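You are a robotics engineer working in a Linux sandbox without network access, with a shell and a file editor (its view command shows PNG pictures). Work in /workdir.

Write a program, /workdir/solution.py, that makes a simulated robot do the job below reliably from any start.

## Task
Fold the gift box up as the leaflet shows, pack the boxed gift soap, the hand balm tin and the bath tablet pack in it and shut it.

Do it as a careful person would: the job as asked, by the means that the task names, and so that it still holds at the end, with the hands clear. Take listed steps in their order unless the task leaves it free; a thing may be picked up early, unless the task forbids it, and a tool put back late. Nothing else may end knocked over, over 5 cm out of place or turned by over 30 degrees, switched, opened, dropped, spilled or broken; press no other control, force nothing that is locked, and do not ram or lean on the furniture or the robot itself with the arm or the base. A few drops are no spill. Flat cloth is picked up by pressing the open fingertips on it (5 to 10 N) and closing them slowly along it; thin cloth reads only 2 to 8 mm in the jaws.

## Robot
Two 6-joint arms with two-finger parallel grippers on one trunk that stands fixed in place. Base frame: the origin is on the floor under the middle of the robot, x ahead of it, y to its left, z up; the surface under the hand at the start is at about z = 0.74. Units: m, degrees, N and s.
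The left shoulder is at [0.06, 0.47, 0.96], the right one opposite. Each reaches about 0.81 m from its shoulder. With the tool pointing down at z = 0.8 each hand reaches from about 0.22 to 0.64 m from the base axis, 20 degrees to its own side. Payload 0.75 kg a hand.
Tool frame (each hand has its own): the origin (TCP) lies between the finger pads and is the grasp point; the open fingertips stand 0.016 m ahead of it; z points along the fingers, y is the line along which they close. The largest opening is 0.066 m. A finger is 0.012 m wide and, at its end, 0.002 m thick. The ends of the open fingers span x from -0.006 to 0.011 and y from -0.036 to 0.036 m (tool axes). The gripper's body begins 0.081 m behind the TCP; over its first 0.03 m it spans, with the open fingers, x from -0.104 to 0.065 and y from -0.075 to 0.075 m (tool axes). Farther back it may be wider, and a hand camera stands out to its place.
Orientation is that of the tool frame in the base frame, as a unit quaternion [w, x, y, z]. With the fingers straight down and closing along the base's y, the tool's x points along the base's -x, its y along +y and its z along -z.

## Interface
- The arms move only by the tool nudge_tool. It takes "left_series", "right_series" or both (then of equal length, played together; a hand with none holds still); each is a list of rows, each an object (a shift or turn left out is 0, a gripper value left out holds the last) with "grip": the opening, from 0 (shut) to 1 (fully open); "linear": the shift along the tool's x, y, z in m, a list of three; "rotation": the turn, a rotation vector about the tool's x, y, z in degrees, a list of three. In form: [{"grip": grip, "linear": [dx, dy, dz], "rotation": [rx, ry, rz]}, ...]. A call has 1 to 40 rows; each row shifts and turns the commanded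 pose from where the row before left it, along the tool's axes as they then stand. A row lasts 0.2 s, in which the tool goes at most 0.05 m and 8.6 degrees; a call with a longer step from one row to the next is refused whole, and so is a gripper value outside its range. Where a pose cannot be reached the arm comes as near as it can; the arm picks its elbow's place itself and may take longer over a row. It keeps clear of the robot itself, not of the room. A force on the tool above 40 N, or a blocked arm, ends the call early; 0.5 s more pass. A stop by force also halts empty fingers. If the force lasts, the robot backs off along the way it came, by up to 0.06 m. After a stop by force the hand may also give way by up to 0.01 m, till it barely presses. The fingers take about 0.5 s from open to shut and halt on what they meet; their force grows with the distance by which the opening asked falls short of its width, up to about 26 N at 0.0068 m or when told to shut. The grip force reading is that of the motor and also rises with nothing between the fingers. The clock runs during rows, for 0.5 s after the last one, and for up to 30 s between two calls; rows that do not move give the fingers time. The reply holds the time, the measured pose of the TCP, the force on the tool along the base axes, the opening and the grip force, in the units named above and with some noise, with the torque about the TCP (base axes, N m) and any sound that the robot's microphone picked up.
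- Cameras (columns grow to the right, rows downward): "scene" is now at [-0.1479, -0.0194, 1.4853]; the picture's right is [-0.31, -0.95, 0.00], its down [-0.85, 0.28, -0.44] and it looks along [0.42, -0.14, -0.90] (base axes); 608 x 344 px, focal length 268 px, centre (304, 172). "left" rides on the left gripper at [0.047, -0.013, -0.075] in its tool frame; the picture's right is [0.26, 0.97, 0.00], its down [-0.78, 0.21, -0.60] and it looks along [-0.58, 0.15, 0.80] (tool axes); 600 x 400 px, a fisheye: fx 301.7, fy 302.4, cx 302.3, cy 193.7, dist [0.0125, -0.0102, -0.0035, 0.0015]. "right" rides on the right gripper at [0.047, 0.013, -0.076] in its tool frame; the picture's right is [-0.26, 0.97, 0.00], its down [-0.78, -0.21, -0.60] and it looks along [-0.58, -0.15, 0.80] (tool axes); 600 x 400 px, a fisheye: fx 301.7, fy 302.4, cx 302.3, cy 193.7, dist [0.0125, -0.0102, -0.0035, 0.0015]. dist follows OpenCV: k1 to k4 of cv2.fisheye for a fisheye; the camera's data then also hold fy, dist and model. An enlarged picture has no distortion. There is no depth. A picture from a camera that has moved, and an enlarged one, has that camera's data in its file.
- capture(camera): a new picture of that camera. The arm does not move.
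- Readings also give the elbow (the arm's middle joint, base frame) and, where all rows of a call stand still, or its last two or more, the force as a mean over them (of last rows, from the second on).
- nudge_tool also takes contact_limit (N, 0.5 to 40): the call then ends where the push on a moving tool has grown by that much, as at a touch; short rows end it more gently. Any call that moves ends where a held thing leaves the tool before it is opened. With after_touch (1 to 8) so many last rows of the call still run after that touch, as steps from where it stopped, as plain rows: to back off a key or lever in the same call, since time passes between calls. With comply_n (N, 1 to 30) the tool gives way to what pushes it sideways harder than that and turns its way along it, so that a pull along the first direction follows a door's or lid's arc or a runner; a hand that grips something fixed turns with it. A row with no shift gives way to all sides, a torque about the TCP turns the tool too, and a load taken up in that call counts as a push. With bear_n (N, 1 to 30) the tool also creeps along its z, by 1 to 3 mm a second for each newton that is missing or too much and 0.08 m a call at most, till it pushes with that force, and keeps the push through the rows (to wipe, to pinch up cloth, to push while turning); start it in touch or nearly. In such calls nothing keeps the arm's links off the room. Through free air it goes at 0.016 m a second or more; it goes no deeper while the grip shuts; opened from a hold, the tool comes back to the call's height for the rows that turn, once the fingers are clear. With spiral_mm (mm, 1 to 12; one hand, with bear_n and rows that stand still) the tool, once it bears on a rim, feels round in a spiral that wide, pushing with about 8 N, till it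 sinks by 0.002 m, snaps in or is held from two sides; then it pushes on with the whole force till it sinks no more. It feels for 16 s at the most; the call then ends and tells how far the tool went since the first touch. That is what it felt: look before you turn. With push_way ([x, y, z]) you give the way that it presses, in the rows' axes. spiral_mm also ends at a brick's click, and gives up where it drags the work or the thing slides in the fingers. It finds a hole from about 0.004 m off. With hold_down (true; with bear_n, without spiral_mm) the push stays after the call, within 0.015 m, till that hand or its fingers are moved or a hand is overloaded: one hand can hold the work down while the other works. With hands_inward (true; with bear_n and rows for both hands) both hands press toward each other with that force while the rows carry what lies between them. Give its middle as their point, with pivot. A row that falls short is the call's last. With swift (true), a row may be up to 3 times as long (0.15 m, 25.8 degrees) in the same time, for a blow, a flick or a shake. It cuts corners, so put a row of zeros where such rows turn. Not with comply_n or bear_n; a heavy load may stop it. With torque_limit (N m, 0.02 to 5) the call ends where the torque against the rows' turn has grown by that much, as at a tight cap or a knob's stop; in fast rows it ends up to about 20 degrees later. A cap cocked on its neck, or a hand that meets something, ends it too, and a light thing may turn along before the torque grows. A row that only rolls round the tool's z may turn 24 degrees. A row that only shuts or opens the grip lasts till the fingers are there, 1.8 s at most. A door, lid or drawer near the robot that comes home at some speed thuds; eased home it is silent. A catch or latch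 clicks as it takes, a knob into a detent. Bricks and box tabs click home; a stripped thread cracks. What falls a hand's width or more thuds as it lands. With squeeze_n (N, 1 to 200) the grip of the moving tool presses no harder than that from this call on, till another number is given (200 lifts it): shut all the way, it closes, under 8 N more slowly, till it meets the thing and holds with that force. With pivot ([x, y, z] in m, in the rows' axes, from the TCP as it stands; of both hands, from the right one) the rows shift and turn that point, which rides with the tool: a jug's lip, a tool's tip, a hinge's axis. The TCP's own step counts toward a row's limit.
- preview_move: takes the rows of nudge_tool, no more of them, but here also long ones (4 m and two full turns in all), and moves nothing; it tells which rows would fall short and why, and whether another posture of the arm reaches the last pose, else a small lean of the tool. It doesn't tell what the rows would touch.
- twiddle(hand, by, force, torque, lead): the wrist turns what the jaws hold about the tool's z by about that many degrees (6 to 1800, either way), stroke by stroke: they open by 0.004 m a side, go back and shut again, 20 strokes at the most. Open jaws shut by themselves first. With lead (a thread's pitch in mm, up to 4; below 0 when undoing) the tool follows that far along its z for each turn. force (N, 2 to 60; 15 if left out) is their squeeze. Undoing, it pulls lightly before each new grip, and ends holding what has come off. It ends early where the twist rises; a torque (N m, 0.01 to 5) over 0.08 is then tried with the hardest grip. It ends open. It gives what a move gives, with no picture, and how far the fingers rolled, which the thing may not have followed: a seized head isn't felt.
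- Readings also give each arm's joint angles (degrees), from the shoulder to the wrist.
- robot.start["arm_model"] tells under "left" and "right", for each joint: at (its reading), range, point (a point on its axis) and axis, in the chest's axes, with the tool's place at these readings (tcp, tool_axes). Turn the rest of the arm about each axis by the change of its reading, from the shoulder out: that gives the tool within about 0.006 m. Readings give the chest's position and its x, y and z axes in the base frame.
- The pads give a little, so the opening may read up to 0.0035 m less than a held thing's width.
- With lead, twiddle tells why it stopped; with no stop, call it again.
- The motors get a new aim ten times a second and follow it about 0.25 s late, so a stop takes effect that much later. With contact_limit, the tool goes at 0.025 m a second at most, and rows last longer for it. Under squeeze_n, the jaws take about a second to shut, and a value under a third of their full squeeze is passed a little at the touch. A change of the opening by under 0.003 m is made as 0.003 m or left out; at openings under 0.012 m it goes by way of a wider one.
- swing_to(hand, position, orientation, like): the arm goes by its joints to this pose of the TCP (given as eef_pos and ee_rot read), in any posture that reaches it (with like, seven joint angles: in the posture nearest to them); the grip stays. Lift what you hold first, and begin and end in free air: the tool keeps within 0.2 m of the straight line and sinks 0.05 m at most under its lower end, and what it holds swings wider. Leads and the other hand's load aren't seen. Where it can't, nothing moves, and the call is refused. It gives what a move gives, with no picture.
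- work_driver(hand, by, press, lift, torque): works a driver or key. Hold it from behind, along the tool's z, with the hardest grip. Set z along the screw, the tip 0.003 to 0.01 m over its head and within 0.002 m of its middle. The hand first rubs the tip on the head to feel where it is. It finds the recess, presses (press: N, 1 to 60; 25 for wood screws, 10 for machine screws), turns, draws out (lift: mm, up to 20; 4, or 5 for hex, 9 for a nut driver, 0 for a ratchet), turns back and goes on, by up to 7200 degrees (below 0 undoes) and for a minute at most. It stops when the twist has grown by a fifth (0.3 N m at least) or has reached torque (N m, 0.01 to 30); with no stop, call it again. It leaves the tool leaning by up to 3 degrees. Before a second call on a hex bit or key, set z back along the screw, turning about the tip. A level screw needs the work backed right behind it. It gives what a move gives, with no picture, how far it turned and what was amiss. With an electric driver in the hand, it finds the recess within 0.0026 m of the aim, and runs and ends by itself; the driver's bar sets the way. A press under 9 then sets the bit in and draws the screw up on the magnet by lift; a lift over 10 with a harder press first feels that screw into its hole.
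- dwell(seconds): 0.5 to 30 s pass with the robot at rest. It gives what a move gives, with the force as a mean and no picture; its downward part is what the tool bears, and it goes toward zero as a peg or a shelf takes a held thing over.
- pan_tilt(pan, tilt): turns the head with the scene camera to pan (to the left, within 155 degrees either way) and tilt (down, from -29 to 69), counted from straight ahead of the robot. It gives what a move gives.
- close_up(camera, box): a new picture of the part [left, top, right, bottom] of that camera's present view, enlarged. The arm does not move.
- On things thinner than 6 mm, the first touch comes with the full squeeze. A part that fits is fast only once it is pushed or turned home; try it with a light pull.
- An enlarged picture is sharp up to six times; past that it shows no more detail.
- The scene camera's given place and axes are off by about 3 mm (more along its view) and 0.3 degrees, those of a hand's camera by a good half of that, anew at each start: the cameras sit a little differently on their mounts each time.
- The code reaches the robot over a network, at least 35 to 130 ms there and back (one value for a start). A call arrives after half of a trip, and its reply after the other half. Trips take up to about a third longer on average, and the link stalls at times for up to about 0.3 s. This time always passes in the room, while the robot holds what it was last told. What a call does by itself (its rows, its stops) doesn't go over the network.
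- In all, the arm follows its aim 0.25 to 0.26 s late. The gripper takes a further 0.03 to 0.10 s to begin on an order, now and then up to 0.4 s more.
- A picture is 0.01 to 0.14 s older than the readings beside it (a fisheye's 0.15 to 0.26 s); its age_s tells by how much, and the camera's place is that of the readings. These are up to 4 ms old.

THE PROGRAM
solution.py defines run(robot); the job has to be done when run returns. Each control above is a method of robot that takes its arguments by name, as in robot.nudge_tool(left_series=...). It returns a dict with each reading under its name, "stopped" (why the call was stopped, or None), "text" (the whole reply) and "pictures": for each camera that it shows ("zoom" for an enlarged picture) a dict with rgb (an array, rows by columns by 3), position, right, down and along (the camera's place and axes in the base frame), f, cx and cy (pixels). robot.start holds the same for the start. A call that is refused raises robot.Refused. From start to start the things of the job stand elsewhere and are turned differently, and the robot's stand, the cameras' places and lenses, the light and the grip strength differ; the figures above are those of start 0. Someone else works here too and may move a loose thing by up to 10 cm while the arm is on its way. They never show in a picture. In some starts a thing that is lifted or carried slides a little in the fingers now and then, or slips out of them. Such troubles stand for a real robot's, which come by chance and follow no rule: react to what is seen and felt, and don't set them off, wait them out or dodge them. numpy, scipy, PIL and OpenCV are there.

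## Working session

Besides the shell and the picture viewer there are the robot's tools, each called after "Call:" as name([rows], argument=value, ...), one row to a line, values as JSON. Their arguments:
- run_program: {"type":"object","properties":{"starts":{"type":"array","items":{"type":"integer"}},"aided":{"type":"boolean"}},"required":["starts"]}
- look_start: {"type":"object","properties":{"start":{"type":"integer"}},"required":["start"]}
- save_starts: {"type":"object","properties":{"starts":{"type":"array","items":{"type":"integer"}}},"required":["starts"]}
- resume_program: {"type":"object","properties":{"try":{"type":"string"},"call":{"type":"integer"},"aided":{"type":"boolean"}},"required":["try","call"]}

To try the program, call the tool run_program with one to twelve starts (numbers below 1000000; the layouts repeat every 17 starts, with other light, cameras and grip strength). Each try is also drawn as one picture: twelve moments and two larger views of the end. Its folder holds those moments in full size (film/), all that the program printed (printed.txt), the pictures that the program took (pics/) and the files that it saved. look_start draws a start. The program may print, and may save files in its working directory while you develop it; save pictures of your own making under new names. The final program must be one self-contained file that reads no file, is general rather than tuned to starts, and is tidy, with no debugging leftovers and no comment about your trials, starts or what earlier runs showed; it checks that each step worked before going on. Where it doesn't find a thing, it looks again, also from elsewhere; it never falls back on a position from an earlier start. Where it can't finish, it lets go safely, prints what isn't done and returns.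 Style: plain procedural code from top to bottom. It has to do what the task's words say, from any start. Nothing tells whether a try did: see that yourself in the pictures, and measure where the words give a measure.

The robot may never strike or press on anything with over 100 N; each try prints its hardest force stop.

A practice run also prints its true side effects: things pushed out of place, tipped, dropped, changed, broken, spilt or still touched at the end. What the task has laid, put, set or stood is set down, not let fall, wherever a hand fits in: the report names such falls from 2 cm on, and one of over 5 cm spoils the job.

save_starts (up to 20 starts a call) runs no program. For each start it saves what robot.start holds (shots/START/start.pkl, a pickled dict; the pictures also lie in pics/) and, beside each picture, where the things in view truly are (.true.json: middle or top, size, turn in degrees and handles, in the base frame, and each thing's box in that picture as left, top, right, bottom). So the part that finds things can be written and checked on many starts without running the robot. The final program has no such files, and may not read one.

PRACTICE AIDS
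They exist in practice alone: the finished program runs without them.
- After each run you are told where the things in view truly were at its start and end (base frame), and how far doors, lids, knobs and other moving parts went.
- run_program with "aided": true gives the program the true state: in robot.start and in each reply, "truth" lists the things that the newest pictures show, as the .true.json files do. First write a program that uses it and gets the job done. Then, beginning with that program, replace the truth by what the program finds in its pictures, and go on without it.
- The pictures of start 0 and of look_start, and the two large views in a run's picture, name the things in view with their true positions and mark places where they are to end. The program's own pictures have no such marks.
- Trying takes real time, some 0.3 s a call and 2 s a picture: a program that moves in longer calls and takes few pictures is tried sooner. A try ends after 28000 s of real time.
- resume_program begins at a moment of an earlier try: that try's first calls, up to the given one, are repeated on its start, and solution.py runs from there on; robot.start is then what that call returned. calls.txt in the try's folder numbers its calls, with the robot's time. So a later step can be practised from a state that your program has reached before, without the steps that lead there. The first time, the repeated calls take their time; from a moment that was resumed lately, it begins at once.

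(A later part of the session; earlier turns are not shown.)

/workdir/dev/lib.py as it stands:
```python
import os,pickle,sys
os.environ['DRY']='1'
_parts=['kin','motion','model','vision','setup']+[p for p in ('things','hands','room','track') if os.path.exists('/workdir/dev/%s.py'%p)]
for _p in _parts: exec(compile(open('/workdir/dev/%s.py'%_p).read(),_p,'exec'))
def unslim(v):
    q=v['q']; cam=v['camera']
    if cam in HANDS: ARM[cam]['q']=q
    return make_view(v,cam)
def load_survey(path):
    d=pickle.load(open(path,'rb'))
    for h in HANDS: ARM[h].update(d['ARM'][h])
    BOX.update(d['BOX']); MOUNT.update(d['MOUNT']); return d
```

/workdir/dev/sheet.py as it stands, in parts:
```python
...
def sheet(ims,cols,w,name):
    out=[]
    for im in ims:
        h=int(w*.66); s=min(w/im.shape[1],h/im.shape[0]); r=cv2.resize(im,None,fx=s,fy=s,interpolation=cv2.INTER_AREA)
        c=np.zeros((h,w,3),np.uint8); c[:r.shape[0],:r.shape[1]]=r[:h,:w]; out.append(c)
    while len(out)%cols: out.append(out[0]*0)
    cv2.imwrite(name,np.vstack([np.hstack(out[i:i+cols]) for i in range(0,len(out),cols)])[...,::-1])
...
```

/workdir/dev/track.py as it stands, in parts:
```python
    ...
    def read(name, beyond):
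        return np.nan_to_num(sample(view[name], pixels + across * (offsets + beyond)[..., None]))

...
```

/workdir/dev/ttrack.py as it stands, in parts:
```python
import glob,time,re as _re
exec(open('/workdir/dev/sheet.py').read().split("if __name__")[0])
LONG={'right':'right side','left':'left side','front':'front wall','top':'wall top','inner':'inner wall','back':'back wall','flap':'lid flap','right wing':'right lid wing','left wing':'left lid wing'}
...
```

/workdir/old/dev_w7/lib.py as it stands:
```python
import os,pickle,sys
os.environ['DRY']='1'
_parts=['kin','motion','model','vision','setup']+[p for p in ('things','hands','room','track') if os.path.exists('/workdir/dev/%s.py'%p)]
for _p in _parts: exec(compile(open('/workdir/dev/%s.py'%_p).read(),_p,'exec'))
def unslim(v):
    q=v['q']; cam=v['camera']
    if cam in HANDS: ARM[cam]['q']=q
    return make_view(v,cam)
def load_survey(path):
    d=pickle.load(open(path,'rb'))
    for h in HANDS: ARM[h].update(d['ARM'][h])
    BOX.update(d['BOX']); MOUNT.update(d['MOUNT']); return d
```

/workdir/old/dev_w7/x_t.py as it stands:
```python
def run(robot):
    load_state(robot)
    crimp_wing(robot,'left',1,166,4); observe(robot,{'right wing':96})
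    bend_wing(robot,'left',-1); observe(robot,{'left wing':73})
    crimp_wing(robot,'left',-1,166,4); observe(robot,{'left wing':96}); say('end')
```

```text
truly, parts that move: gift box inner wall turns from 90 (shut) to 0 (open) degrees: -0 at the start, -0 to 109.4 on the way, 89.2 at the end; gift box wall top turns from 90 (shut) to 0 (open) degrees: -0 at the start, -0 to 97.1 on the way, 90.1 at the end; gift box left side turns from 90 (shut) to 0 (open) degrees: -0 at the start, -0 to 155.1 on the way, 89.5 at the end; gift box front wall turns from 90 (shut) to 0 (open) degrees: -0 at the start, -0 to 90.5 on the way, 89.5 at the end; gift box left front ear turns from 90 (shut) to 0 (open) degrees: -0 at the start, -59.7 to 149.8 on the way, 89.6 at the end; gift box right front ear turns from 90 (shut) to 0 (open) degrees: -0 at the start, -66.4 to 145.1 on the way, 89.6 at the end; gift box back wall turns from 90 (shut) to 0 (open) degrees: -0 at the start, -1.4 to 90.4 on the way, 89.6 at the end; gift box right side turns from 90 (shut) to 0 (open) degrees: -0 at the start, -0 to 157.2 on the way, 89.9 at the end
The gift box is folded, packed and shut.

start 109: the program ran to its end; ended at 1183 s after 665 calls; force stops 0; side effects: none; picture: runs/072_start109/film.png
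truly, at the start (base frame, m): gift box middle [0.336, 0.16, 0.741], turned -8.0 degrees; boxed gift soap middle [0.311, -0.268, 0.751], turned -115.0 degrees; gift box inside top [0.336, 0.162, 0.743], turned -8.0 degrees; hand balm tin middle [0.322, -0.125, 0.75], turned 97.0 degrees; bath tablet pack middle [0.397, -0.135, 0.75], turned 84.0 degrees; gift box left side middle [0.224, 0.176, 0.741], turned to -0.0 degrees (shut 90.0, open 0.0); gift box left front ear middle [0.209, 0.069, 0.741], turned to -0.0 degrees (shut 90.0, open 0.0); gift box front wall middle [0.321, 0.053, 0.741], turned to -0.0 degrees (shut 90.0, open 0.0); gift box wall top middle [0.316, 0.023, 0.741], turned to -0.0 degrees (shut 90.0, open 0.0); gift box inner wall middle [0.312, -0.006, 0.741], turned to -0.0 degrees (shut 90.0, open 0.0); gift box left back ear middle [0.239, 0.282, 0.741], turned to 0.0 degrees (shut 90.0, open 0.0); gift box back wall middle [0.351, 0.268, 0.741], turned to -0.0 degrees (shut 90.0, open 0.0); gift box right side middle [0.448, 0.145, 0.741], turned to -0.0 degrees (shut 90.0, open 0.0); gift box right front ear middle [0.433, 0.038, 0.741], turned to -0.0 degrees (shut 90.0, open 0.0); gift box right back ear middle [0.462, 0.251, 0.741], turned to 0.0 degrees (shut 90.0, open 0.0); gift box left lid wing middle [0.264, 0.387, 0.741], turned to 0.0 degrees (shut 90.0, open 0.0)
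truly, at the end (base frame, m): gift box middle [0.32, -0.024, 0.741], turned -9.0 degrees; boxed gift soap middle [0.346, -0.006, 0.754], turned -9.0 degrees; gift box inside top [0.32, -0.022, 0.743], turned -9.0 degrees; bath tablet pack middle [0.295, -0.051, 0.753], turned -9.0 degrees; gift box wall top middle [0.308, -0.102, 0.795], turned to 89.4 degrees (shut 90.0, open 0.0); leaflet middle [0.601, 0.233, 0.873], turned -89.0 degrees; gift box front wall middle [0.308, -0.105, 0.768], turned to 89.5 degrees (shut 90.0, open 0.0); gift box right front ear middle [0.365, -0.11, 0.768], turned to 89.6 degrees (shut 90.0, open 0.0); gift box inner wall middle [0.309, -0.098, 0.768], turned to 89.8 degrees (shut 90.0, open 0.0); gift box lid flap middle [0.309, -0.094, 0.766], turned to 86.9 degrees (shut 90.0, open 0.0); gift box left front ear middle [0.251, -0.093, 0.768], turned to 89.6 degrees (shut 90.0, open 0.0)
truly, parts that move: gift box left side turns from 90 (shut) to 0 (open) degrees: -0 at the start, -0 to 156.3 on the way, 89.7 at the end; gift box left front ear turns from 90 (shut) to 0 (open) degrees: -0 at the start, -63.6 to 148.9 on the way, 89.6 at the end; gift box front wall turns from 90 (shut) to 0 (open) degrees: -0 at the start, -0 to 90.5 on the way, 89.5 at the end; gift box wall top turns from 90 (shut) to 0 (open) degrees: -0 at the start, -0 to 96.8 on the way, 89.4 at the end; gift box inner wall turns from 90 (shut) to 0 (open) degrees: -0 at the start, -0 to 109.6 on the way, 89.8 at the end; gift box left back ear turns from 90 (shut) to 0 (open) degrees: 0 at the start, -63.5 to 145.4 on the way, 89.6 at the end; gift box back wall turns from 90 (shut) to 0 (open) degrees: -0 at the start, -0.7 to 90.4 on the way, 89.4 at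 the end; gift box right side turns from 90 (shut) to 0 (open) degrees: -0 at the start, -0 to 157.3 on the way, 89.6 at the end
The gift box is folded, packed and shut.

start 110: the program ran to its end; ended at 984 s after 577 calls; force stops 0; side effects: none; picture: runs/072_start110/film.png
truly, at the start (base frame, m): gift box middle [0.41, 0.122, 0.741], turned -14.0 degrees; boxed gift soap middle [0.356, -0.182, 0.751], turned -155.0 degrees; gift box inside top [0.41, 0.124, 0.743], turned -14.0 degrees; hand balm tin middle [0.338, -0.267, 0.75], turned -72.0 degrees; bath tablet pack middle [0.533, -0.153, 0.75], turned -1.0 degrees; gift box left side middle [0.3, 0.149, 0.741], turned to -0.0 degrees (shut 90.0, open 0.0); gift box left front ear middle [0.275, 0.044, 0.741], turned to -0.0 degrees (shut 90.0, open 0.0); gift box left back ear middle [0.325, 0.253, 0.741], turned to 0.0 degrees (shut 90.0, open 0.0); gift box front wall middle [0.384, 0.017, 0.741], turned to -0.0 degrees (shut 90.0, open 0.0); gift box back wall middle [0.435, 0.227, 0.741], turned to -0.0 degrees (shut 90.0, open 0.0); gift box wall top middle [0.377, -0.012, 0.741], turned to -0.0 degrees (shut 90.0, open 0.0); gift box inner wall middle [0.37, -0.041, 0.741], turned to -0.0 degrees (shut 90.0, open 0.0); gift box right side middle [0.52, 0.096, 0.741], turned to -0.0 degrees (shut 90.0, open 0.0); gift box left lid wing middle [0.361, 0.355, 0.741], turned to 0.0 degrees (shut 90.0, open 0.0); gift box right front ear middle [0.494, -0.009, 0.741], turned to -0.0 degrees (shut 90.0, open 0.0); gift box right back ear middle [0.545, 0.2, 0.741], turned to 0.0 degrees (shut 90.0, open 0.0)
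truly, at the end (base frame, m): gift box middle [0.332, -0.024, 0.741], turned -9.0 degrees; gift box inside top [0.333, -0.022, 0.743], turned -9.0 degrees; bath tablet pack middle [0.308, -0.047, 0.753], turned -8.0 degrees; gift box wall top middle [0.32, -0.102, 0.795], turned to 89.7 degrees (shut 90.0, open 0.0); gift box front wall middle [0.32, -0.105, 0.768], turned to 89.5 degrees (shut 90.0, open 0.0); gift box right front ear middle [0.377, -0.11, 0.768], turned to 89.6 degrees (shut 90.0, open 0.0); gift box inner wall middle [0.321, -0.098, 0.768], turned to 89.5 degrees (shut 90.0, open 0.0); gift box lid flap middle [0.322, -0.094, 0.77], turned to 86.6 degrees (shut 90.0, open 0.0); gift box left front ear middle [0.264, -0.093, 0.768], turned to 89.6 degrees (shut 90.0, open 0.0)
truly, parts that move: gift box left side turns from 90 (shut) to 0 (open) degrees: -0 at the start, -0 to 153.8 on the way, 89.9 at the end; gift box left front ear turns from 90 (shut) to 0 (open) degrees: -0 at the start, -55.3 to 149.7 on the way, 89.6 at the end; gift box left back ear turns from 90 (shut) to 0 (open) degrees: 0 at the start, -55.3 to 146.3 on the way, 89.6 at the end; gift box front wall turns from 90 (shut) to 0 (open) degrees: -0 at the start, -0 to 90.5 on the way, 89.5 at the end; gift box back wall turns from 90 (shut) to 0 (open) degrees: -0 at the start, -1.1 to 90.4 on the way, 89.1 at the end; gift box wall top turns from 90 (shut) to 0 (open) degrees: -0 at the start, -0 to 96.8 on the way, 89.7 at the end; gift box inner wall turns from 90 (shut) to 0 (open) degrees: -0 at the start, -0 to 104.7 on the way, 89.5 at the end; gift box right side turns from 90 (shut) to 0 (open) degrees: -0 at the start, -0 to 157.6 on the way, 89.6 at the end
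The gift box is folded, packed and shut.

start 111: the program ran to its end; ended at 1030 s after 605 calls; force stops 0; side effects: none; picture: runs/072_start111/film.png
truly, at the start (base frame, m): gift box middle [0.376, 0.08, 0.741], turned 3.0 degrees; boxed gift soap middle [0.308, -0.243, 0.751], turned 0.0 degrees; gift box inside top [0.376, 0.082, 0.743], turned 3.0 degrees; hand balm tin middle [0.596, -0.162, 0.75], turned -147.0 degrees; bath tablet pack middle [0.437, -0.194, 0.75], turned 147.0 degrees; gift box left side middle [0.263, 0.073, 0.741], turned to -0.0 degrees (shut 90.0, open 0.0); gift box front wall middle [0.383, -0.028, 0.741], turned to -0.0 degrees (shut 90.0, open 0.0); gift box back wall middle [0.37, 0.188, 0.741], turned to -0.0 degrees (shut 90.0, open 0.0); gift box left front ear middle [0.27, -0.034, 0.741], turned to -0.0 degrees (shut 90.0, open 0.0); gift box wall top middle [0.384, -0.058, 0.741], turned to -0.0 degrees (shut 90.0, open 0.0); gift box right side middle [0.489, 0.087, 0.741], turned to -0.0 degrees (shut 90.0, open 0.0); gift box left back ear middle [0.257, 0.181, 0.741], turned to 0.0 degrees (shut 90.0, open 0.0); gift box inner wall middle [0.386, -0.087, 0.741], turned to -0.0 degrees (shut 90.0, open 0.0); gift box right front ear middle [0.495, -0.021, 0.741], turned to -0.0 degrees (shut 90.0, open 0.0); gift box right back ear middle [0.483, 0.194, 0.741], turned to 0.0 degrees (shut 90.0, open 0.0); gift box lid middle [0.364, 0.291, 0.741], turned to 0.0 degrees (shut 90.0, open 0.0)
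truly, at the end (base frame, m): gift box middle [0.325, -0.025, 0.741], turned -10.0 degrees; boxed gift soap middle [0.356, -0.002, 0.754], turned 165.0 degrees; gift box inside top [0.326, -0.023, 0.743], turned -10.0 degrees; hand balm tin middle [0.289, 0.015, 0.753], turned 178.0 degrees; bath tablet pack middle [0.3, -0.049, 0.753], turned -10.0 degrees; gift box wall top middle [0.312, -0.103, 0.795], turned to 90.3 degrees (shut 90.0, open 0.0); gift box front wall middle [0.312, -0.106, 0.768], turned to 89.5 degrees (shut 90.0, open 0.0); gift box right front ear middle [0.369, -0.112, 0.768], turned to 89.6 degrees (shut 90.0, open 0.0); gift box inner wall middle [0.313, -0.099, 0.768], turned to 88.9 degrees (shut 90.0, open 0.0); gift box lid flap middle [0.314, -0.094, 0.769], turned to 86.4 degrees (shut 90.0, open 0.0); gift box left front ear middle [0.256, -0.093, 0.768], turned to 89.6 degrees (shut 90.0, open 0.0)
truly, parts that move: gift box left side turns from 90 (shut) to 0 (open) degrees: -0 at the start, -0 to 153.9 on the way, 89.6 at the end; gift box front wall turns from 90 (shut) to 0 (open) degrees: -0 at the start, -0 to 90.5 on the way, 89.5 at the end; gift box back wall turns from 90 (shut) to 0 (open) degrees: -0 at the start, -0.9 to 90.5 on the way, 88.7 at the end; gift box left front ear turns from 90 (shut) to 0 (open) degrees: -0 at the start, -55.6 to 148.3 on the way, 89.6 at the end; gift box wall top turns from 90 (shut) to 0 (open) degrees: -0 at the start, -0 to 97.1 on the way, 90.3 at the end; gift box right side turns from 90 (shut) to 0 (open) degrees: -0 at the start, -0 to 156.3 on the way, 89.8 at the end; gift box left back ear turns from 90 (shut) to 0 (open) degrees: 0 at the start, -55.6 to 145.4 on the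 way, 89.5 at the end; gift box inner wall turns from 90 (shut) to 0 (open) degrees: -0 at the start, -0 to 108.3 on the way, 88.9 at the end
The gift box is folded, packed and shut.

start 112: the program ran to its end; ended at 1063 s after 577 calls; force stops 1, the hardest at 40 N; side effects: none; picture: runs/072_start112/film.png
truly, at the start (base frame, m): gift box middle [0.414, 0.246, 0.741], turned 1.0 degrees; boxed gift soap middle [0.27, -0.099, 0.751], turned 109.0 degrees; gift box inside top [0.414, 0.248, 0.743], turned 1.0 degrees; hand balm tin middle [0.509, -0.038, 0.75], turned -21.0 degrees; bath tablet pack middle [0.425, -0.127, 0.75], turned 17.0 degrees; gift box front wall middle [0.415, 0.138, 0.741], turned to -0.0 degrees (shut 90.0, open 0.0); gift box left side middle [0.301, 0.244, 0.741], turned to -0.0 degrees (shut 90.0, open 0.0); gift box wall top middle [0.416, 0.108, 0.741], turned to -0.0 degrees (shut 90.0, open 0.0); gift box left front ear middle [0.302, 0.137, 0.741], turned to -0.0 degrees (shut 90.0, open 0.0); gift box back wall middle [0.412, 0.354, 0.741], turned to -0.0 degrees (shut 90.0, open 0.0); gift box right side middle [0.527, 0.247, 0.741], turned to -0.0 degrees (shut 90.0, open 0.0); gift box inner wall middle [0.416, 0.078, 0.741], turned to -0.0 degrees (shut 90.0, open 0.0); gift box right front ear middle [0.528, 0.14, 0.741], turned to -0.0 degrees (shut 90.0, open 0.0); gift box left back ear middle [0.299, 0.352, 0.741], turned to 0.0 degrees (shut 90.0, open 0.0); gift box right back ear middle [0.525, 0.355, 0.741], turned to 0.0 degrees (shut 90.0, open 0.0); leaflet middle [0.694, 0.2, 0.873], turned -96.0 degrees
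truly, at the end (base frame, m): gift box middle [0.404, 0.132, 0.742], turned -5.0 degrees; boxed gift soap middle [0.287, -0.314, 0.751], turned 109.0 degrees; gift box inside top [0.404, 0.134, 0.743], turned -5.0 degrees; hand balm tin middle [0.487, -0.314, 0.75], turned -21.0 degrees; bath tablet pack middle [0.391, -0.234, 0.75], turned 15.0 degrees; gift box left lid wing middle [0.32, 0.354, 0.742], turned to 0.5 degrees (shut 90.0, open 0.0); gift box lid flap middle [0.431, 0.44, 0.742], turned to 0.6 degrees (shut 90.0, open 0.0); gift box lid middle [0.422, 0.342, 0.741], turned to 0.0 degrees (shut 90.0, open 0.0); gift box left back ear middle [0.345, 0.218, 0.775], turned to 84.1 degrees (shut 90.0, open 0.0); gift box back wall middle [0.413, 0.24, 0.742], turned to -0.0 degrees (shut 90.0, open 0.0); gift box right lid wing middle [0.525, 0.337, 0.742], turned to 0.1 degrees (shut 90.0, open 0.0); gift box right back ear middle [0.475, 0.215, 0.771], turned to 67.7 degrees (shut 90.0, open 0.0); gift box left side middle [0.31, 0.14, 0.767], turned to 73.7 degrees (shut 90.0, open 0.0); gift box right side middle [0.494, 0.124, 0.768], turned to 82.5 degrees (shut 90.0, open 0.0)
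truly, parts that move: gift box front wall turns from 90 (shut) to 0 (open) degrees: -0 at the start, -0 to 90.4 on the way, 50.4 at the end; gift box left side turns from 90 (shut) to 0 (open) degrees: -0 at the start, -0 to 153 on the way, 73.7 at the end; gift box wall top turns from 90 (shut) to 0 (open) degrees: -0 at the start, -3.1 to 96.6 on the way, 14.5 at the end; gift box left front ear turns from 90 (shut) to 0 (open) degrees: -0 at the start, -52.6 to 148.3 on the way, 85.8 at the end; gift box back wall turns from 90 (shut) to 0 (open) degrees: -0 at the start, -2.4 to 0.3 on the way, -0 at the end; gift box right side turns from 90 (shut) to 0 (open) degrees: -0 at the start, -0 to 158 on the way, 82.5 at the end; gift box inner wall turns from 90 (shut) to 0 (open) degrees: -0 at the start, -0 to 119 on the way, 43.4 at the end; gift box right front ear turns from 90 (shut) to 0 (open) degrees: -0 at the start, -69 to 140.8 on the way, 81.1 at the end
Trouble with folding the front wall: stopped in row 5 (right hand): the force on the tool passed its limit at 40 N (the readings are from after the stop); the commanded pose is now the measured one
Trouble with folding the front wall: the tabs have not clicked home
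Trouble with folding the front wall: the right hand cannot reach [0.355, 0.059, 0.762]
Not done: folding the front wall, raising the back wall, bending the wings, bending the flap, packing the gifts, shutting the lid

start 113: the program ran to its end; ended at 1073 s after 592 calls; force stops 0; side effects: none; picture: runs/072_start113/film.png
truly, at the start (base frame, m): gift box middle [0.44, 0.174, 0.741], turned 11.0 degrees; boxed gift soap middle [0.36, -0.038, 0.751], turned -94.0 degrees; gift box inside top [0.439, 0.176, 0.743], turned 11.0 degrees; hand balm tin middle [0.536, -0.076, 0.75], turned -75.0 degrees; bath tablet pack middle [0.525, -0.152, 0.75], turned -16.0 degrees; gift box left side middle [0.329, 0.153, 0.741], turned to -0.0 degrees (shut 90.0, open 0.0); gift box left back ear middle [0.308, 0.258, 0.741], turned to 0.0 degrees (shut 90.0, open 0.0); gift box back wall middle [0.419, 0.28, 0.741], turned to -0.0 degrees (shut 90.0, open 0.0); gift box left front ear middle [0.349, 0.047, 0.741], turned to -0.0 degrees (shut 90.0, open 0.0); gift box front wall middle [0.46, 0.068, 0.741], turned to -0.0 degrees (shut 90.0, open 0.0); gift box inner wall middle [0.472, 0.009, 0.741], turned to -0.0 degrees (shut 90.0, open 0.0); gift box left lid wing middle [0.299, 0.365, 0.741], turned to 0.0 degrees (shut 90.0, open 0.0); gift box wall top middle [0.466, 0.038, 0.741], turned to -0.0 degrees (shut 90.0, open 0.0); gift box lid middle [0.4, 0.381, 0.741], turned to 0.0 degrees (shut 90.0, open 0.0); gift box right side middle [0.551, 0.195, 0.741], turned to -0.0 degrees (shut 90.0, open 0.0); gift box right back ear middle [0.53, 0.301, 0.741], turned to 0.0 degrees (shut 90.0, open 0.0)
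truly, at the end (base frame, m): gift box middle [0.335, -0.021, 0.741], turned -8.0 degrees; boxed gift soap middle [0.365, -0.001, 0.754], turned -10.0 degrees; gift box inside top [0.335, -0.019, 0.743], turned -8.0 degrees; hand balm tin middle [0.299, 0.008, 0.753], turned -86.0 degrees; bath tablet pack middle [0.313, -0.047, 0.753], turned 173.0 degrees; gift box wall top middle [0.325, -0.098, 0.794], turned to 90.7 degrees (shut 90.0, open 0.0); gift box front wall middle [0.324, -0.102, 0.768], turned to 89.5 degrees (shut 90.0, open 0.0); gift box right front ear middle [0.381, -0.106, 0.768], turned to 89.6 degrees (shut 90.0, open 0.0); gift box inner wall middle [0.325, -0.095, 0.768], turned to 88.5 degrees (shut 90.0, open 0.0); gift box left front ear middle [0.268, -0.091, 0.768], turned to 89.6 degrees (shut 90.0, open 0.0); gift box lid flap middle [0.326, -0.09, 0.768], turned to 86.7 degrees (shut 90.0, open 0.0)
truly, parts that move: gift box left side turns from 90 (shut) to 0 (open) degrees: -0 at the start, -0 to 155.4 on the way, 89.5 at the end; gift box left back ear turns from 90 (shut) to 0 (open) degrees: 0 at the start, -60.8 to 144.9 on the way, 89.5 at the end; gift box back wall turns from 90 (shut) to 0 (open) degrees: -0 at the start, -0.9 to 90.4 on the way, 88.8 at the end; gift box left front ear turns from 90 (shut) to 0 (open) degrees: -0 at the start, -60.8 to 148.5 on the way, 89.6 at the end; gift box front wall turns from 90 (shut) to 0 (open) degrees: -0 at the start, -0.5 to 90.4 on the way, 89.5 at the end; gift box inner wall turns from 90 (shut) to 0 (open) degrees: -0 at the start, -0 to 109.4 on the way, 88.5 at the end; gift box left lid wing turns from 90 (shut) to 0 (open) degrees: 0 at the start, 0 to 162.7 on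 the way, 96.1 at the end; gift box wall top turns from 90 (shut) to 0 (open) degrees: -0 at the start, -0 to 96.7 on the way, 90.7 at the end
The gift box is folded, packed and shut.
```

```bash
cd /workdir && awk '$2>470 && $2<720' runs/072_start112/calls.txt | awk '{printf "%s:%s:%s ", $1,$2,substr($4,1,5)} END{print ""}'; ls runs/072_start112/pics | grep png | tr '\n' ' '; cat dev/sheet.py; cat runs/072_start112/pics/$(ls runs/072_start112/pics | grep json | tail -1)
```

```text
292:473.0:dwell 293:476.4:nudge 294:477.9:nudge 295:479.8:swing 296:480.0:close 297:484.3:nudge 298:486.6:swing 299:489.0:swing 300:490.8:nudge 301:492.7:nudge 302:492.8:close 303:495.1:swing 304:497.0:nudge 305:503.8:nudge 306:509.4:dwell 307:512.7:nudge 308:514.1:nudge 309:516.0:swing 310:516.1:close 311:520.8:swing 312:523.1:nudge 313:524.3:nudge 314:525.2:nudge 315:526.5:nudge 316:528.8:swing 317:528.9:close 318:532.4:nudge 319:534.8:swing 320:534.9:close 321:538.3:swing 322:540.2:nudge 323:541.9:nudge 324:542.0:close 325:544.6:swing 326:546.2:nudge 327:547.9:nudge 328:548.0:close 329:551.3:nudge 330:552.8:nudge 331:554.6:nudge 332:556.8:swing 333:558.7:nudge 334:561.1:swing 335:561.3:close 336:563.9:swing 337:565.6:nudge 338:567.4:nudge 339:567.6:close 340:570.5:swing 341:572.4:nudge 342:579.0:nudge 343:584.7:dwell 344:588.0:nudge 345:589.4:nudge 346:591.1:swing 347:591.3:close 348:595.6:swing 349:597.1:nudge 350:598.3:nudge 351:599.2:nudge 352:600.4:nudge 353:602.4:swing 354:602.5:close 355:606.4:nudge 356:608.8:swing 357:611.1:swing 358:612.9:nudge 359:614.8:nudge 360:614.9:close 361:617.4:swing 362:619.1:nudge 363:620.6:nudge 364:622.5:nudge 365:625.2:nudge 366:629.1:nudge 367:630.7:nudge 368:632.0:nudge 369:634.6:swing 370:634.8:close 371:637.6:swing 372:639.5:nudge 373:640.8:nudge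 374:642.6:nudge 375:648.4:nudge 376:650.6:nudge 377:653.5:nudge 378:654.9:nudge 379:657.1:dwell 380:658.5:nudge 381:659.8:nudge 382:661.4:nudge 383:663.5:swing 384:663.6:close 385:669.2:swing 386:670.6:nudge 387:671.7:nudge 388:672.6:nudge 389:673.5:nudge 390:674.4:nudge 391:675.6:nudge 392:677.5:nudge 393:678.9:nudge 394:680.4:nudge 395:681.9:nudge 396:683.3:nudge 397:686.3:nudge 398:688.9:swing 399:689.1:close 400:694.2:swing 401:696.2:nudge 402:698.1:nudge 403:701.2:nudge 404:703.0:nudge 405:704.3:nudge 406:705.6:nudge 407:706.4:nudge 408:708.4:swing 409:710.3:nudge 410:711.8:nudge 411:713.2:nudge 412:715.5:swing 413:715.6:close 414:718.2:close 
000_left.png 000_right.png 000_scene.png 004_scene.png 005_zoom.png 008_left.png 012_left.png 015_left.png 019_left.png 024_right.png 027_right.png 031_right.png 034_right.png 037_zoom.png 039_scene.png 040_zoom.png 045_right.png 057_zoom.png 058_zoom.png 063_right.png 080_zoom.png 081_zoom.png 086_right.png 103_zoom.png 104_zoom.png 109_right.png 127_zoom.png 128_zoom.png 129_zoom.png 134_zoom.png 140_zoom.png 141_zoom.png 146_zoom.png 150_zoom.png 159_zoom.png 163_zoom.png 193_zoom.png 197_zoom.png 201_zoom.png 206_zoom.png 218_zoom.png 222_zoom.png 238_zoom.png 242_zoom.png 246_zoom.png 250_zoom.png 262_zoom.png 267_zoom.png 276_zoom.png 279_zoom.png 283_zoom.png 288_zoom.png 299_zoom.png 300_zoom.png 305_zoom.png 309_zoom.png 325_zoom.png 329_zoom.png 338_zoom.png 345_zoom.png 353_zoom.png 361_zoom.png 364_zoom.png 368_zoom.png 372_zoom.png 380_zoom.png 384_zoom.png 393_zoom.png 400_zoom.png 406_zoom.png 417_zoom.png 432_zoom.png 448_zoom.png 462_zoom.png 463_zoom.png 464_zoom.png 465_zoom.png 470_zoom.png 483_zoom.png 497_zoom.png 512_zoom.png 525_zoom.png 539_zoom.png 540_zoom.png 553_zoom.png 559_zoom.png 560_zoom.png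 561_zoom.png 562_zoom.png 566_zoom.png 571_zoom.png 575_zoom.png 590_zoom.png 606_zoom.png 607_zoom.png 621_zoom.png 622_zoom.png import sys; exec(open('/workdir/dev/lib.py').read())
def sheet(ims,cols,w,name):
    out=[]
    for im in ims:
        h=int(w*.66); s=min(w/im.shape[1],h/im.shape[0]); r=cv2.resize(im,None,fx=s,fy=s,interpolation=cv2.INTER_AREA)
        c=np.zeros((h,w,3),np.uint8); c[:r.shape[0],:r.shape[1]]=r[:h,:w]; out.append(c)
    while len(out)%cols: out.append(out[0]*0)
    cv2.imwrite(name,np.vstack([np.hstack(out[i:i+cols]) for i in range(0,len(out),cols)])[...,::-1])
if __name__=='__main__':
    ims=[]
    for a in sys.argv[2:]:
        r,s,t=a.split(':'); d=pickle.load(open('/workdir/runs/%s_start%s/obs_%04d_box.pkl'%(r,s,int(t)),'rb')); print(a,d['view']['rgb'].shape,round(d['view']['f'])); ims.append(d['view']['rgb'])
    sheet(ims,int(sys.argv[1]),1800//int(sys.argv[1]),'/workdir/tmp/sheet.png')
{"position": [-0.1326, 0.0106, 1.4995], "right": [0.1408, -0.99, 0.0], "down": [-0.7796, -0.1109, -0.6164], "along": [0.6102, 0.0868, -0.7875], "f": 1042.8, "cx": 495.2, "cy": 123.0, "age_s": 0.023}
```

```bash
cd /workdir && cat > dev/pics.py <<'E'
import sys,glob
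a=sys.argv; __name__='x'; exec(open('/workdir/dev/sheet.py').read())
ims=[]
for n in a[3:]:
    im=cv2.imread(glob.glob('/workdir/runs/%s/pics/%s_*.png'%(a[2],n))[0])[...,::-1].copy(); cv2.putText(im,n,(5,25),0,.8,(255,0,0),2); ims.append(im)
sheet(ims,int(a[1]),1800//int(a[1]),'/workdir/tmp/sheet.png')
E
python3 dev/pics.py 3 072_start112 393 400 406 417 432 448 462 465 470; cat dev/lib.py
```

```text
import os,pickle,sys
os.environ['DRY']='1'
_parts=['kin','motion','model','vision','setup']+[p for p in ('things','hands','room','track') if os.path.exists('/workdir/dev/%s.py'%p)]
for _p in _parts: exec(compile(open('/workdir/dev/%s.py'%_p).read(),_p,'exec'))
def unslim(v):
    q=v['q']; cam=v['camera']
    if cam in HANDS: ARM[cam]['q']=q
    return make_view(v,cam)
def load_survey(path):
    d=pickle.load(open(path,'rb'))
    for h in HANDS: ARM[h].update(d['ARM'][h])
    BOX.update(d['BOX']); MOUNT.update(d['MOUNT']); return d
```

View /workdir/tmp/sheet.png

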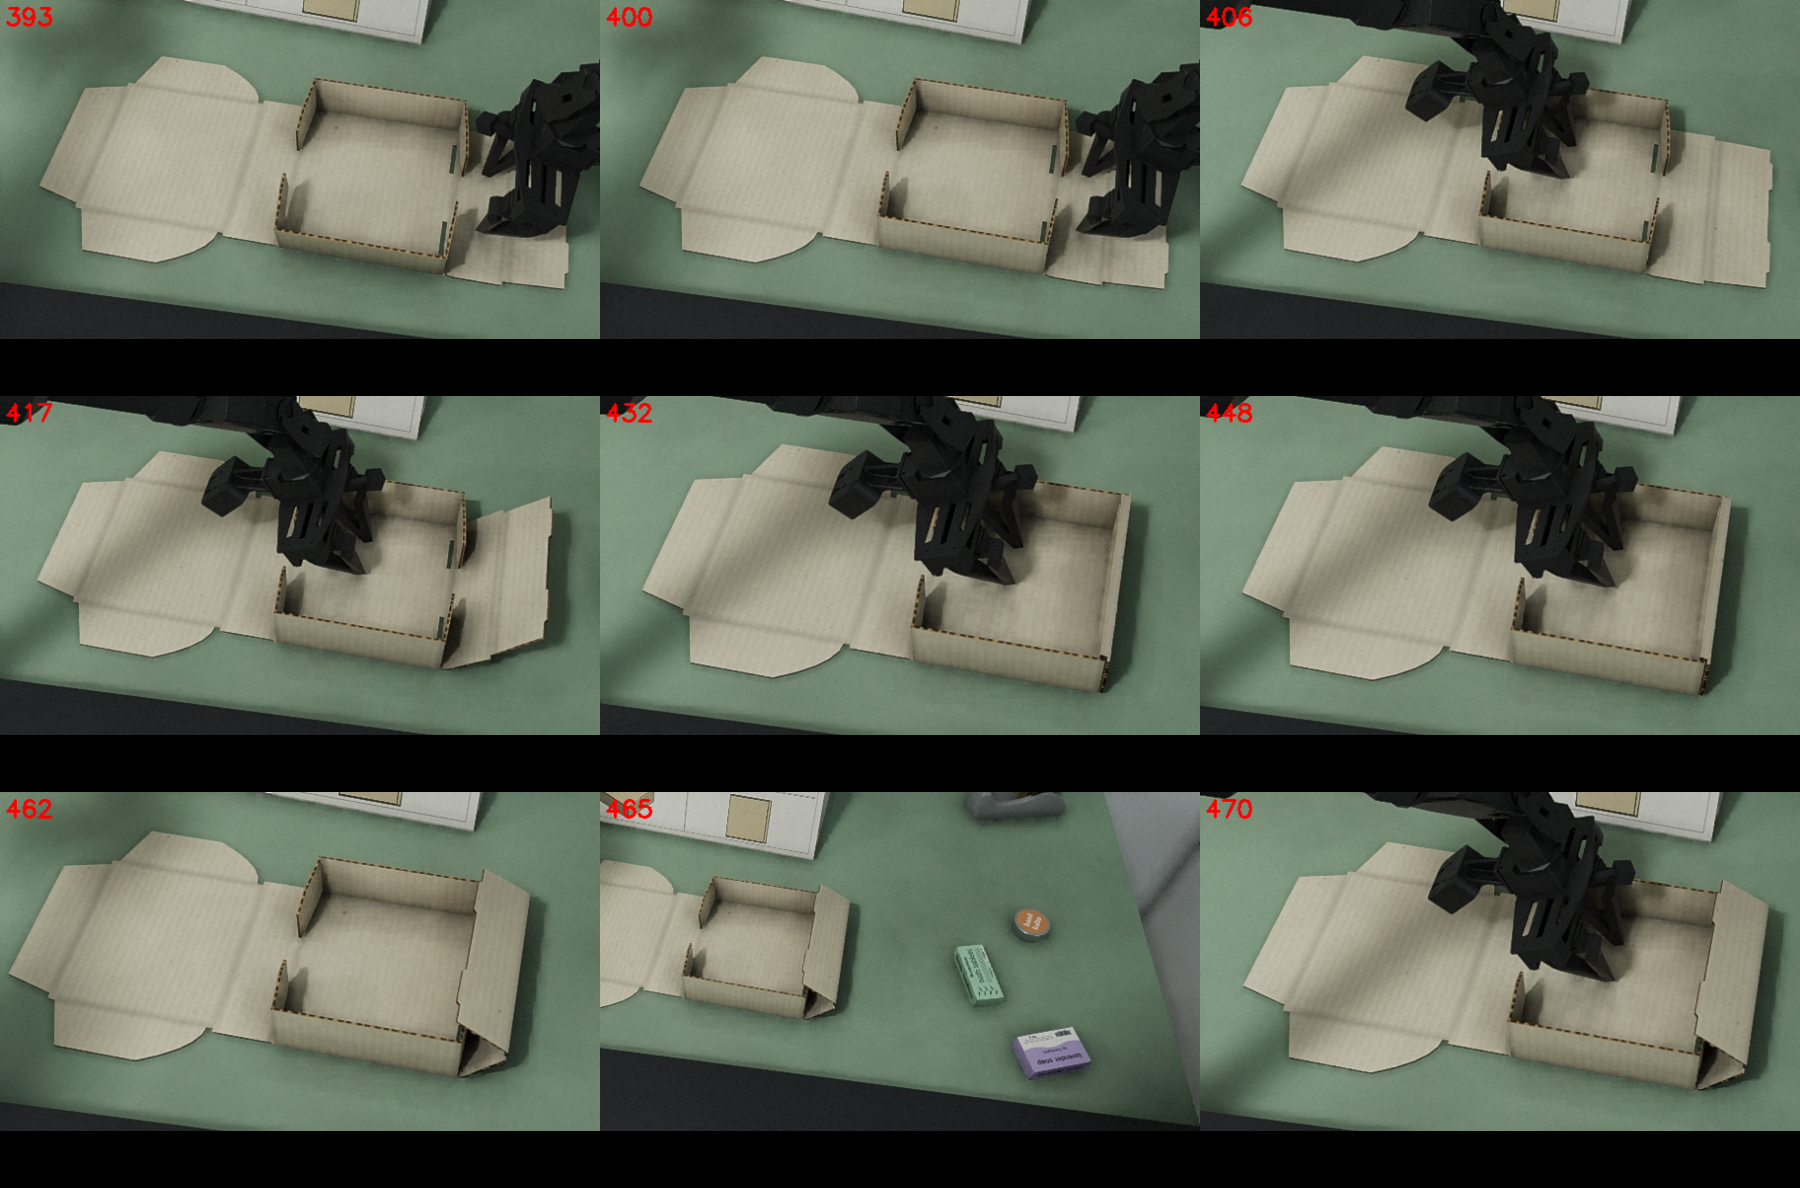

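```bash
cd /workdir && python3 dev/pics.py 3 072_start112 483 497 512 525 539 553 561 575 590; awk '$2>715 && $2<860' runs/072_start112/calls.txt | awk '{printf "%s:%s:%s ", $1,$2,substr($4,1,5)} END{print ""}'; grep -n "def roll_inner" -A62 dev/folds.py | grep -n "say("; for s in 46 61 59; do dev/lg 070 $s 'folding the front' 'raising the back' | cut -c1-230; done
```

```text
412:715.5:swing 413:715.6:close 414:718.2:close 415:721.1:close 416:731.5:close 417:734.2:swing 418:736.1:nudge 419:737.9:nudge 420:738.1:close 421:740.0:swing 422:741.6:nudge 423:743.3:nudge 424:746.3:nudge 425:748.5:nudge 426:751.9:nudge 427:753.4:nudge 428:755.5:dwell 429:757.0:nudge 430:758.3:nudge 431:759.9:nudge 432:762.1:swing 433:762.3:close 434:766.9:swing 435:768.6:nudge 436:770.2:nudge 437:773.3:nudge 438:775.5:nudge 439:778.3:nudge 440:779.8:nudge 441:781.9:dwell 442:783.4:nudge 443:784.6:nudge 444:786.3:nudge 445:788.4:swing 446:788.6:close 447:792.8:swing 448:794.5:nudge 449:796.1:nudge 450:798.9:nudge 451:800.4:nudge 452:802.0:nudge 453:804.9:nudge 454:806.3:nudge 455:808.4:dwell 456:809.9:nudge 457:811.1:nudge 458:812.8:nudge 459:815.0:swing 460:815.1:close 461:819.3:swing 462:821.0:nudge 463:822.6:nudge 464:825.7:nudge 465:827.4:nudge 466:830.2:nudge 467:832.8:nudge 468:834.9:dwell 469:836.4:nudge 470:837.6:nudge 471:839.3:nudge 472:841.4:swing 473:841.6:close 474:845.9:swing 475:847.5:nudge 476:849.2:nudge 477:852.8:nudge 478:854.4:nudge 479:857.3:nudge 480:859.0:nudge 
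8:221-    say('pushed', hand)
10:223-    say('rolled', hand)
17:230-    say('pushed', hand)
19:232-    say('rolled', hand)
30:243-        say('squeezed', hand)
34:247-            say('drawn', hand)
38:251-    say('opened', hand)
52:265-        say('pressed %d' % force, hand)
==== folding the front wall 528.8
OBS 540 @(401,71,-1) 319 1.00  moved(2,0,0) | err(0,-1,0) 
nipped -1.2 547 r(-44,-165,3) e(1,-2,0) f(-3,-10,8) o66 box=405,70,1 y-1
rolled 550 r(-52,-163,8) e(2,-2,-1) f(-9,-14,4) o66 box=405,71,1 y-1 T=1 F=2
wall up 554 r(-55,-39,103) e(0,1,2) f(-6,-12,1) o66 R=90 I=7 T=8 lf=90 rf=90 F=90 L=88
OBS 559 @(401,72,-1) 300 1.00 F:43 R:91 L:89 moved(0,1,0) | err(0,0,0) T=1 I=1
pushed 566 r(-41,-106,77) e(-1,2,0) f(-5,-8,1) o50 I=3 T=4 lf=90 F=90 rf=90
rolled 572 r(-39,-75,27) e(1,1,6) f(0,5,2) o19 T=97 I=62 L=90
squeezed 578 r(-37,-79,16) e(3,4,7) f(4,6,1) o8 box=406,71,1 y-1 I=110 T=70
drawn 581 r(-37,-79,15) e(3,4,6) f(5,8,14) o8 I=106 T=74
opened 584 r(-43,-75,7) e(-2,-1,-2) f(-6,-10,3) o34 I=103 T=76
OBS 587 @(402,73,-1) 224 0.99 lf:92 moved(1,1,0) | err(0,1,0) 
  !! heard: click, click
pressed 16 600 r(-30,-77,54) e(0,-1,-2) f(-1,-2,18) o19 T=90 I=89
OBS 604 @(402,73,-1) 227 0.99 lf:92 moved(0,0,0) | err(0,0,0) 
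==== raising the back wall 604.8
==== folding the front wall 586.7
OBS 599 @(397,72,-2) 320 1.00  moved(1,-1,0) | err(1,0,1) 
nipped 0.2 606 r(-45,-163,5) e(1,0,1) f(-5,-12,3) o66 
rolled 609 r(-52,-161,11) e(2,0,1) f(-8,-13,3) o66 I=1 T=1 F=3
wall up 613 r(-54,-41,104) e(1,-1,2) f(-5,-13,0) o66 R=88 I=7 T=8 lf=90 rf=90 L=90 F=89
OBS 618 @(397,72,-2) 310 1.00 F:43 R:89 L:90 moved(0,1,0) | err(1,1,1) T=1 I=1
pushed 626 r(-42,-106,78) e(-1,2,0) f(-5,-9,0) o50 box=397,71,1 y-2 I=3 T=4 R=87 lf=90 F=88 rf=89
rolled 631 r(-39,-73,27) e(1,3,6) f(7,17,2) o19 T=96 I=64 F=89 R=90
squeezed 636 r(-38,-77,14) e(2,6,5) f(7,14,-1) o8 I=110 F=90 T=70
drawn 639 r(-39,-77,14) e(2,6,5) f(9,17,12) o9 I=106 T=74
opened 642 r(-43,-76,5) e(-2,-2,-4) f(-6,-12,2) o34 box=396,70,1 y-2 I=103 T=76
OBS 646 @(397,72,-2) 254 0.98  moved(0,-1,0) | err(1,0,1) 
  !! heard: click, click
pressed 16 658 r(-32,-74,56) e(-2,1,0) f(4,5,19) o19 T=90 I=89
OBS 662 @(397,72,-2) 254 0.98  moved(0,0,0) | err(1,0,1) 
==== raising the back wall 662.6
==== folding the front wall 521.2
OBS 533 @(398,73,-1) 322 1.00  moved(0,-1,0) | err(0,-1,-1) 
nipped -0.6 540 r(-45,-165,4) e(1,-1,1) f(-4,-13,9) o66 
rolled 543 r(-53,-163,9) e(1,-1,-1) f(-9,-15,4) o66 box=399,75,1 y-1 T=1 F=2
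wall up 547 r(-55,-40,103) e(0,0,2) f(-6,-12,0) o66 R=89 I=7 T=8 lf=90 rf=90 L=90 F=90
OBS 552 @(398,73,-1) 304 1.00 F:43 R:90 moved(0,0,0) | err(0,0,0) T=1 I=1
pushed 559 r(-41,-107,77) e(0,1,0) f(-5,-7,0) o50 I=3 T=4 lf=90 F=88 rf=90
rolled 565 r(-39,-75,26) e(2,1,5) f(6,14,2) o19 T=96 I=63
squeezed 570 r(-36,-78,15) e(4,5,6) f(5,8,0) o8 box=399,76,1 y-1 I=110 F=90 T=71
drawn 573 r(-36,-78,14) e(4,5,5) f(8,13,14) o8 I=106 T=75
opened 576 r(-43,-76,4) e(-2,-1,-5) f(-6,-10,2) o34 box=399,75,1 y-1 I=103 T=76
OBS 580 @(399,74,-1) 234 0.97 lf:98 moved(1,1,0) | err(1,0,0) lf?98/90 
  !! heard: click, click
pressed 16 592 r(-32,-75,55) e(-2,0,-1) f(5,6,17) o20 T=90 I=89
OBS 597 @(399,74,-1) 231 0.98 lf:98 moved(0,0,0) | err(1,0,0) lf?98/90 
==== raising the back wall 597.0
```

View /workdir/tmp/sheet.png

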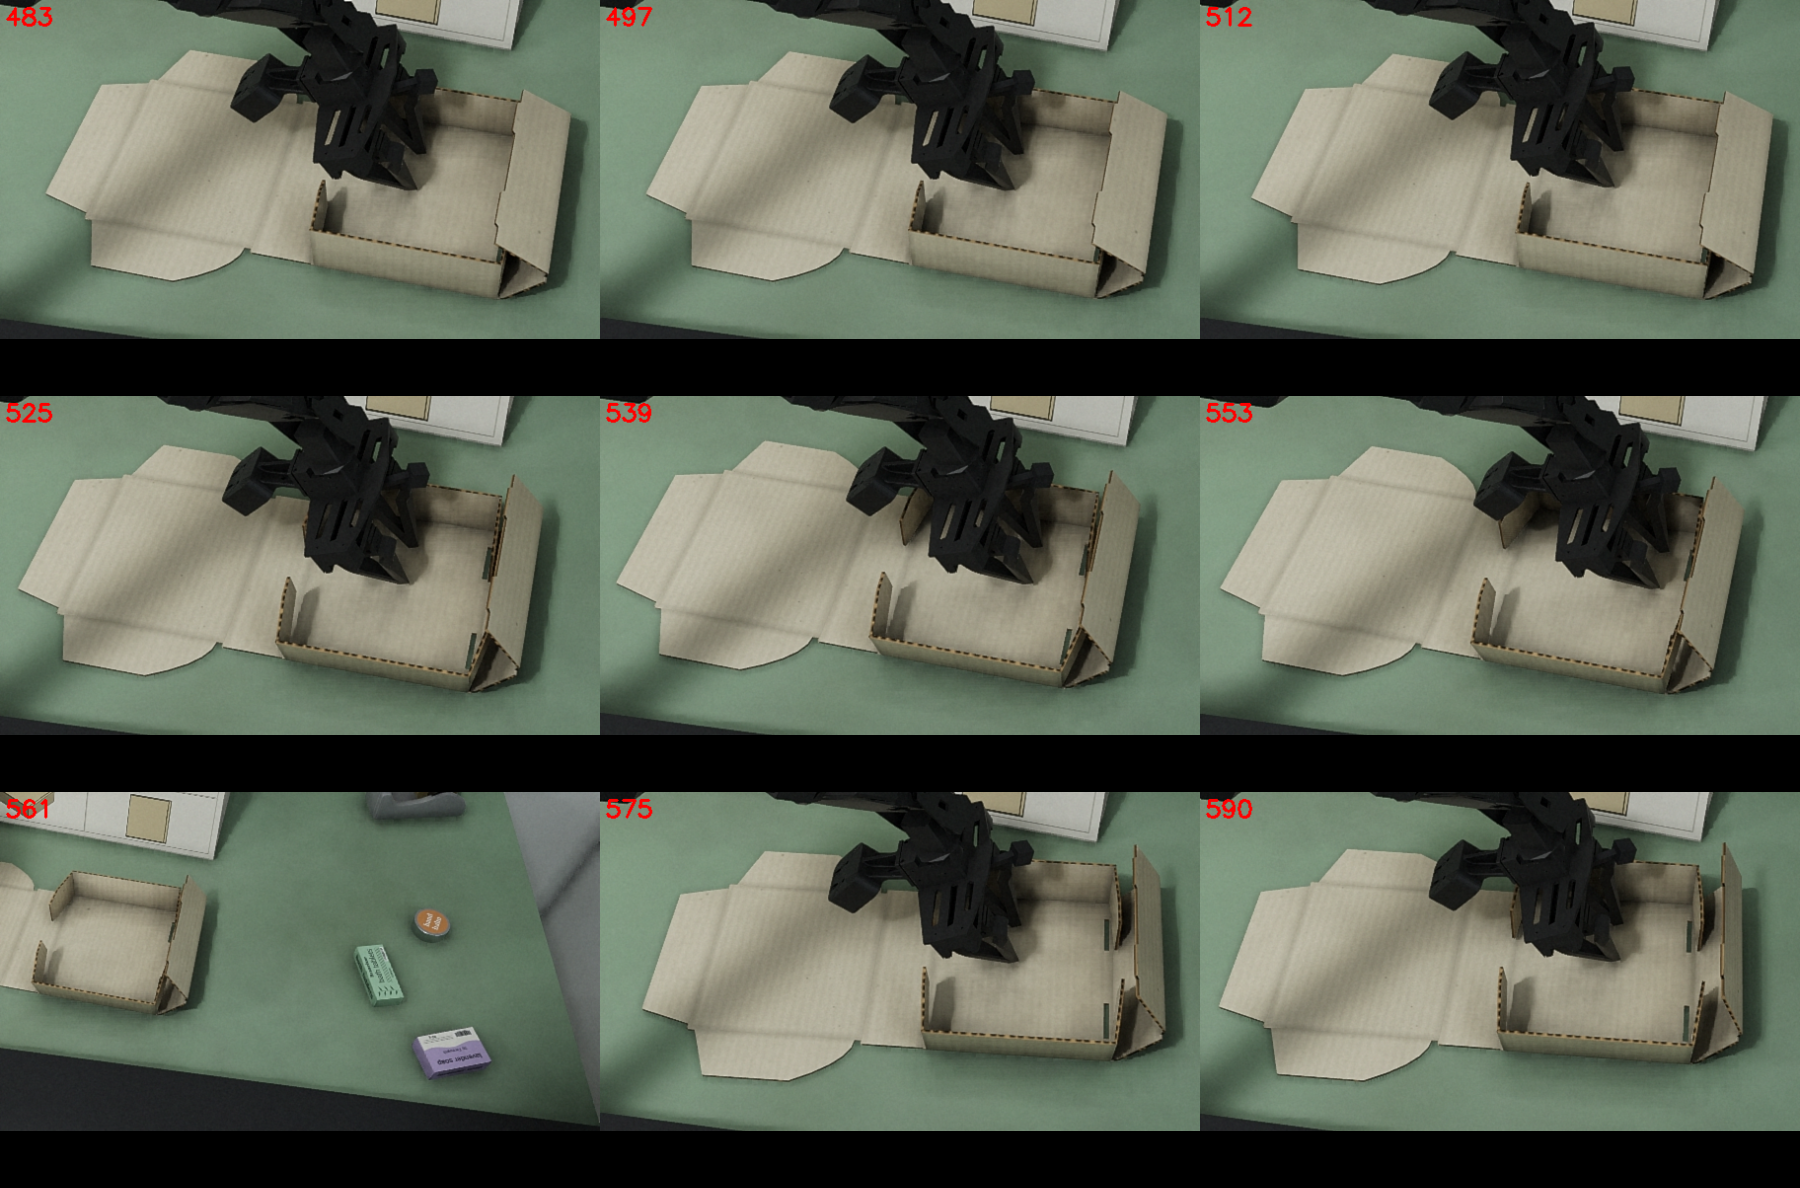

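```bash
cd /workdir && ./mk x_full && ls runs/072_start108/pics | grep png | tail -26 | tr '\n' ' '; cat dev/x_t.py
```

```text
500_zoom.png 511_zoom.png 514_zoom.png 517_zoom.png 525_zoom.png 528_zoom.png 537_zoom.png 538_zoom.png 542_right.png 550_zoom.png 560_zoom.png 561_zoom.png 565_right.png 570_zoom.png 576_zoom.png 577_zoom.png 581_right.png 588_zoom.png 598_zoom.png 599_zoom.png 600_zoom.png 606_zoom.png 607_zoom.png 610_zoom.png 620_zoom.png 639_zoom.png def run(robot):
    load_state(robot); BOX.update(BACKED,lid=60,flap=77)
    look_again(robot)
    if DRY: BOX.update(AJAR[1])
    shut_lid(robot)
```

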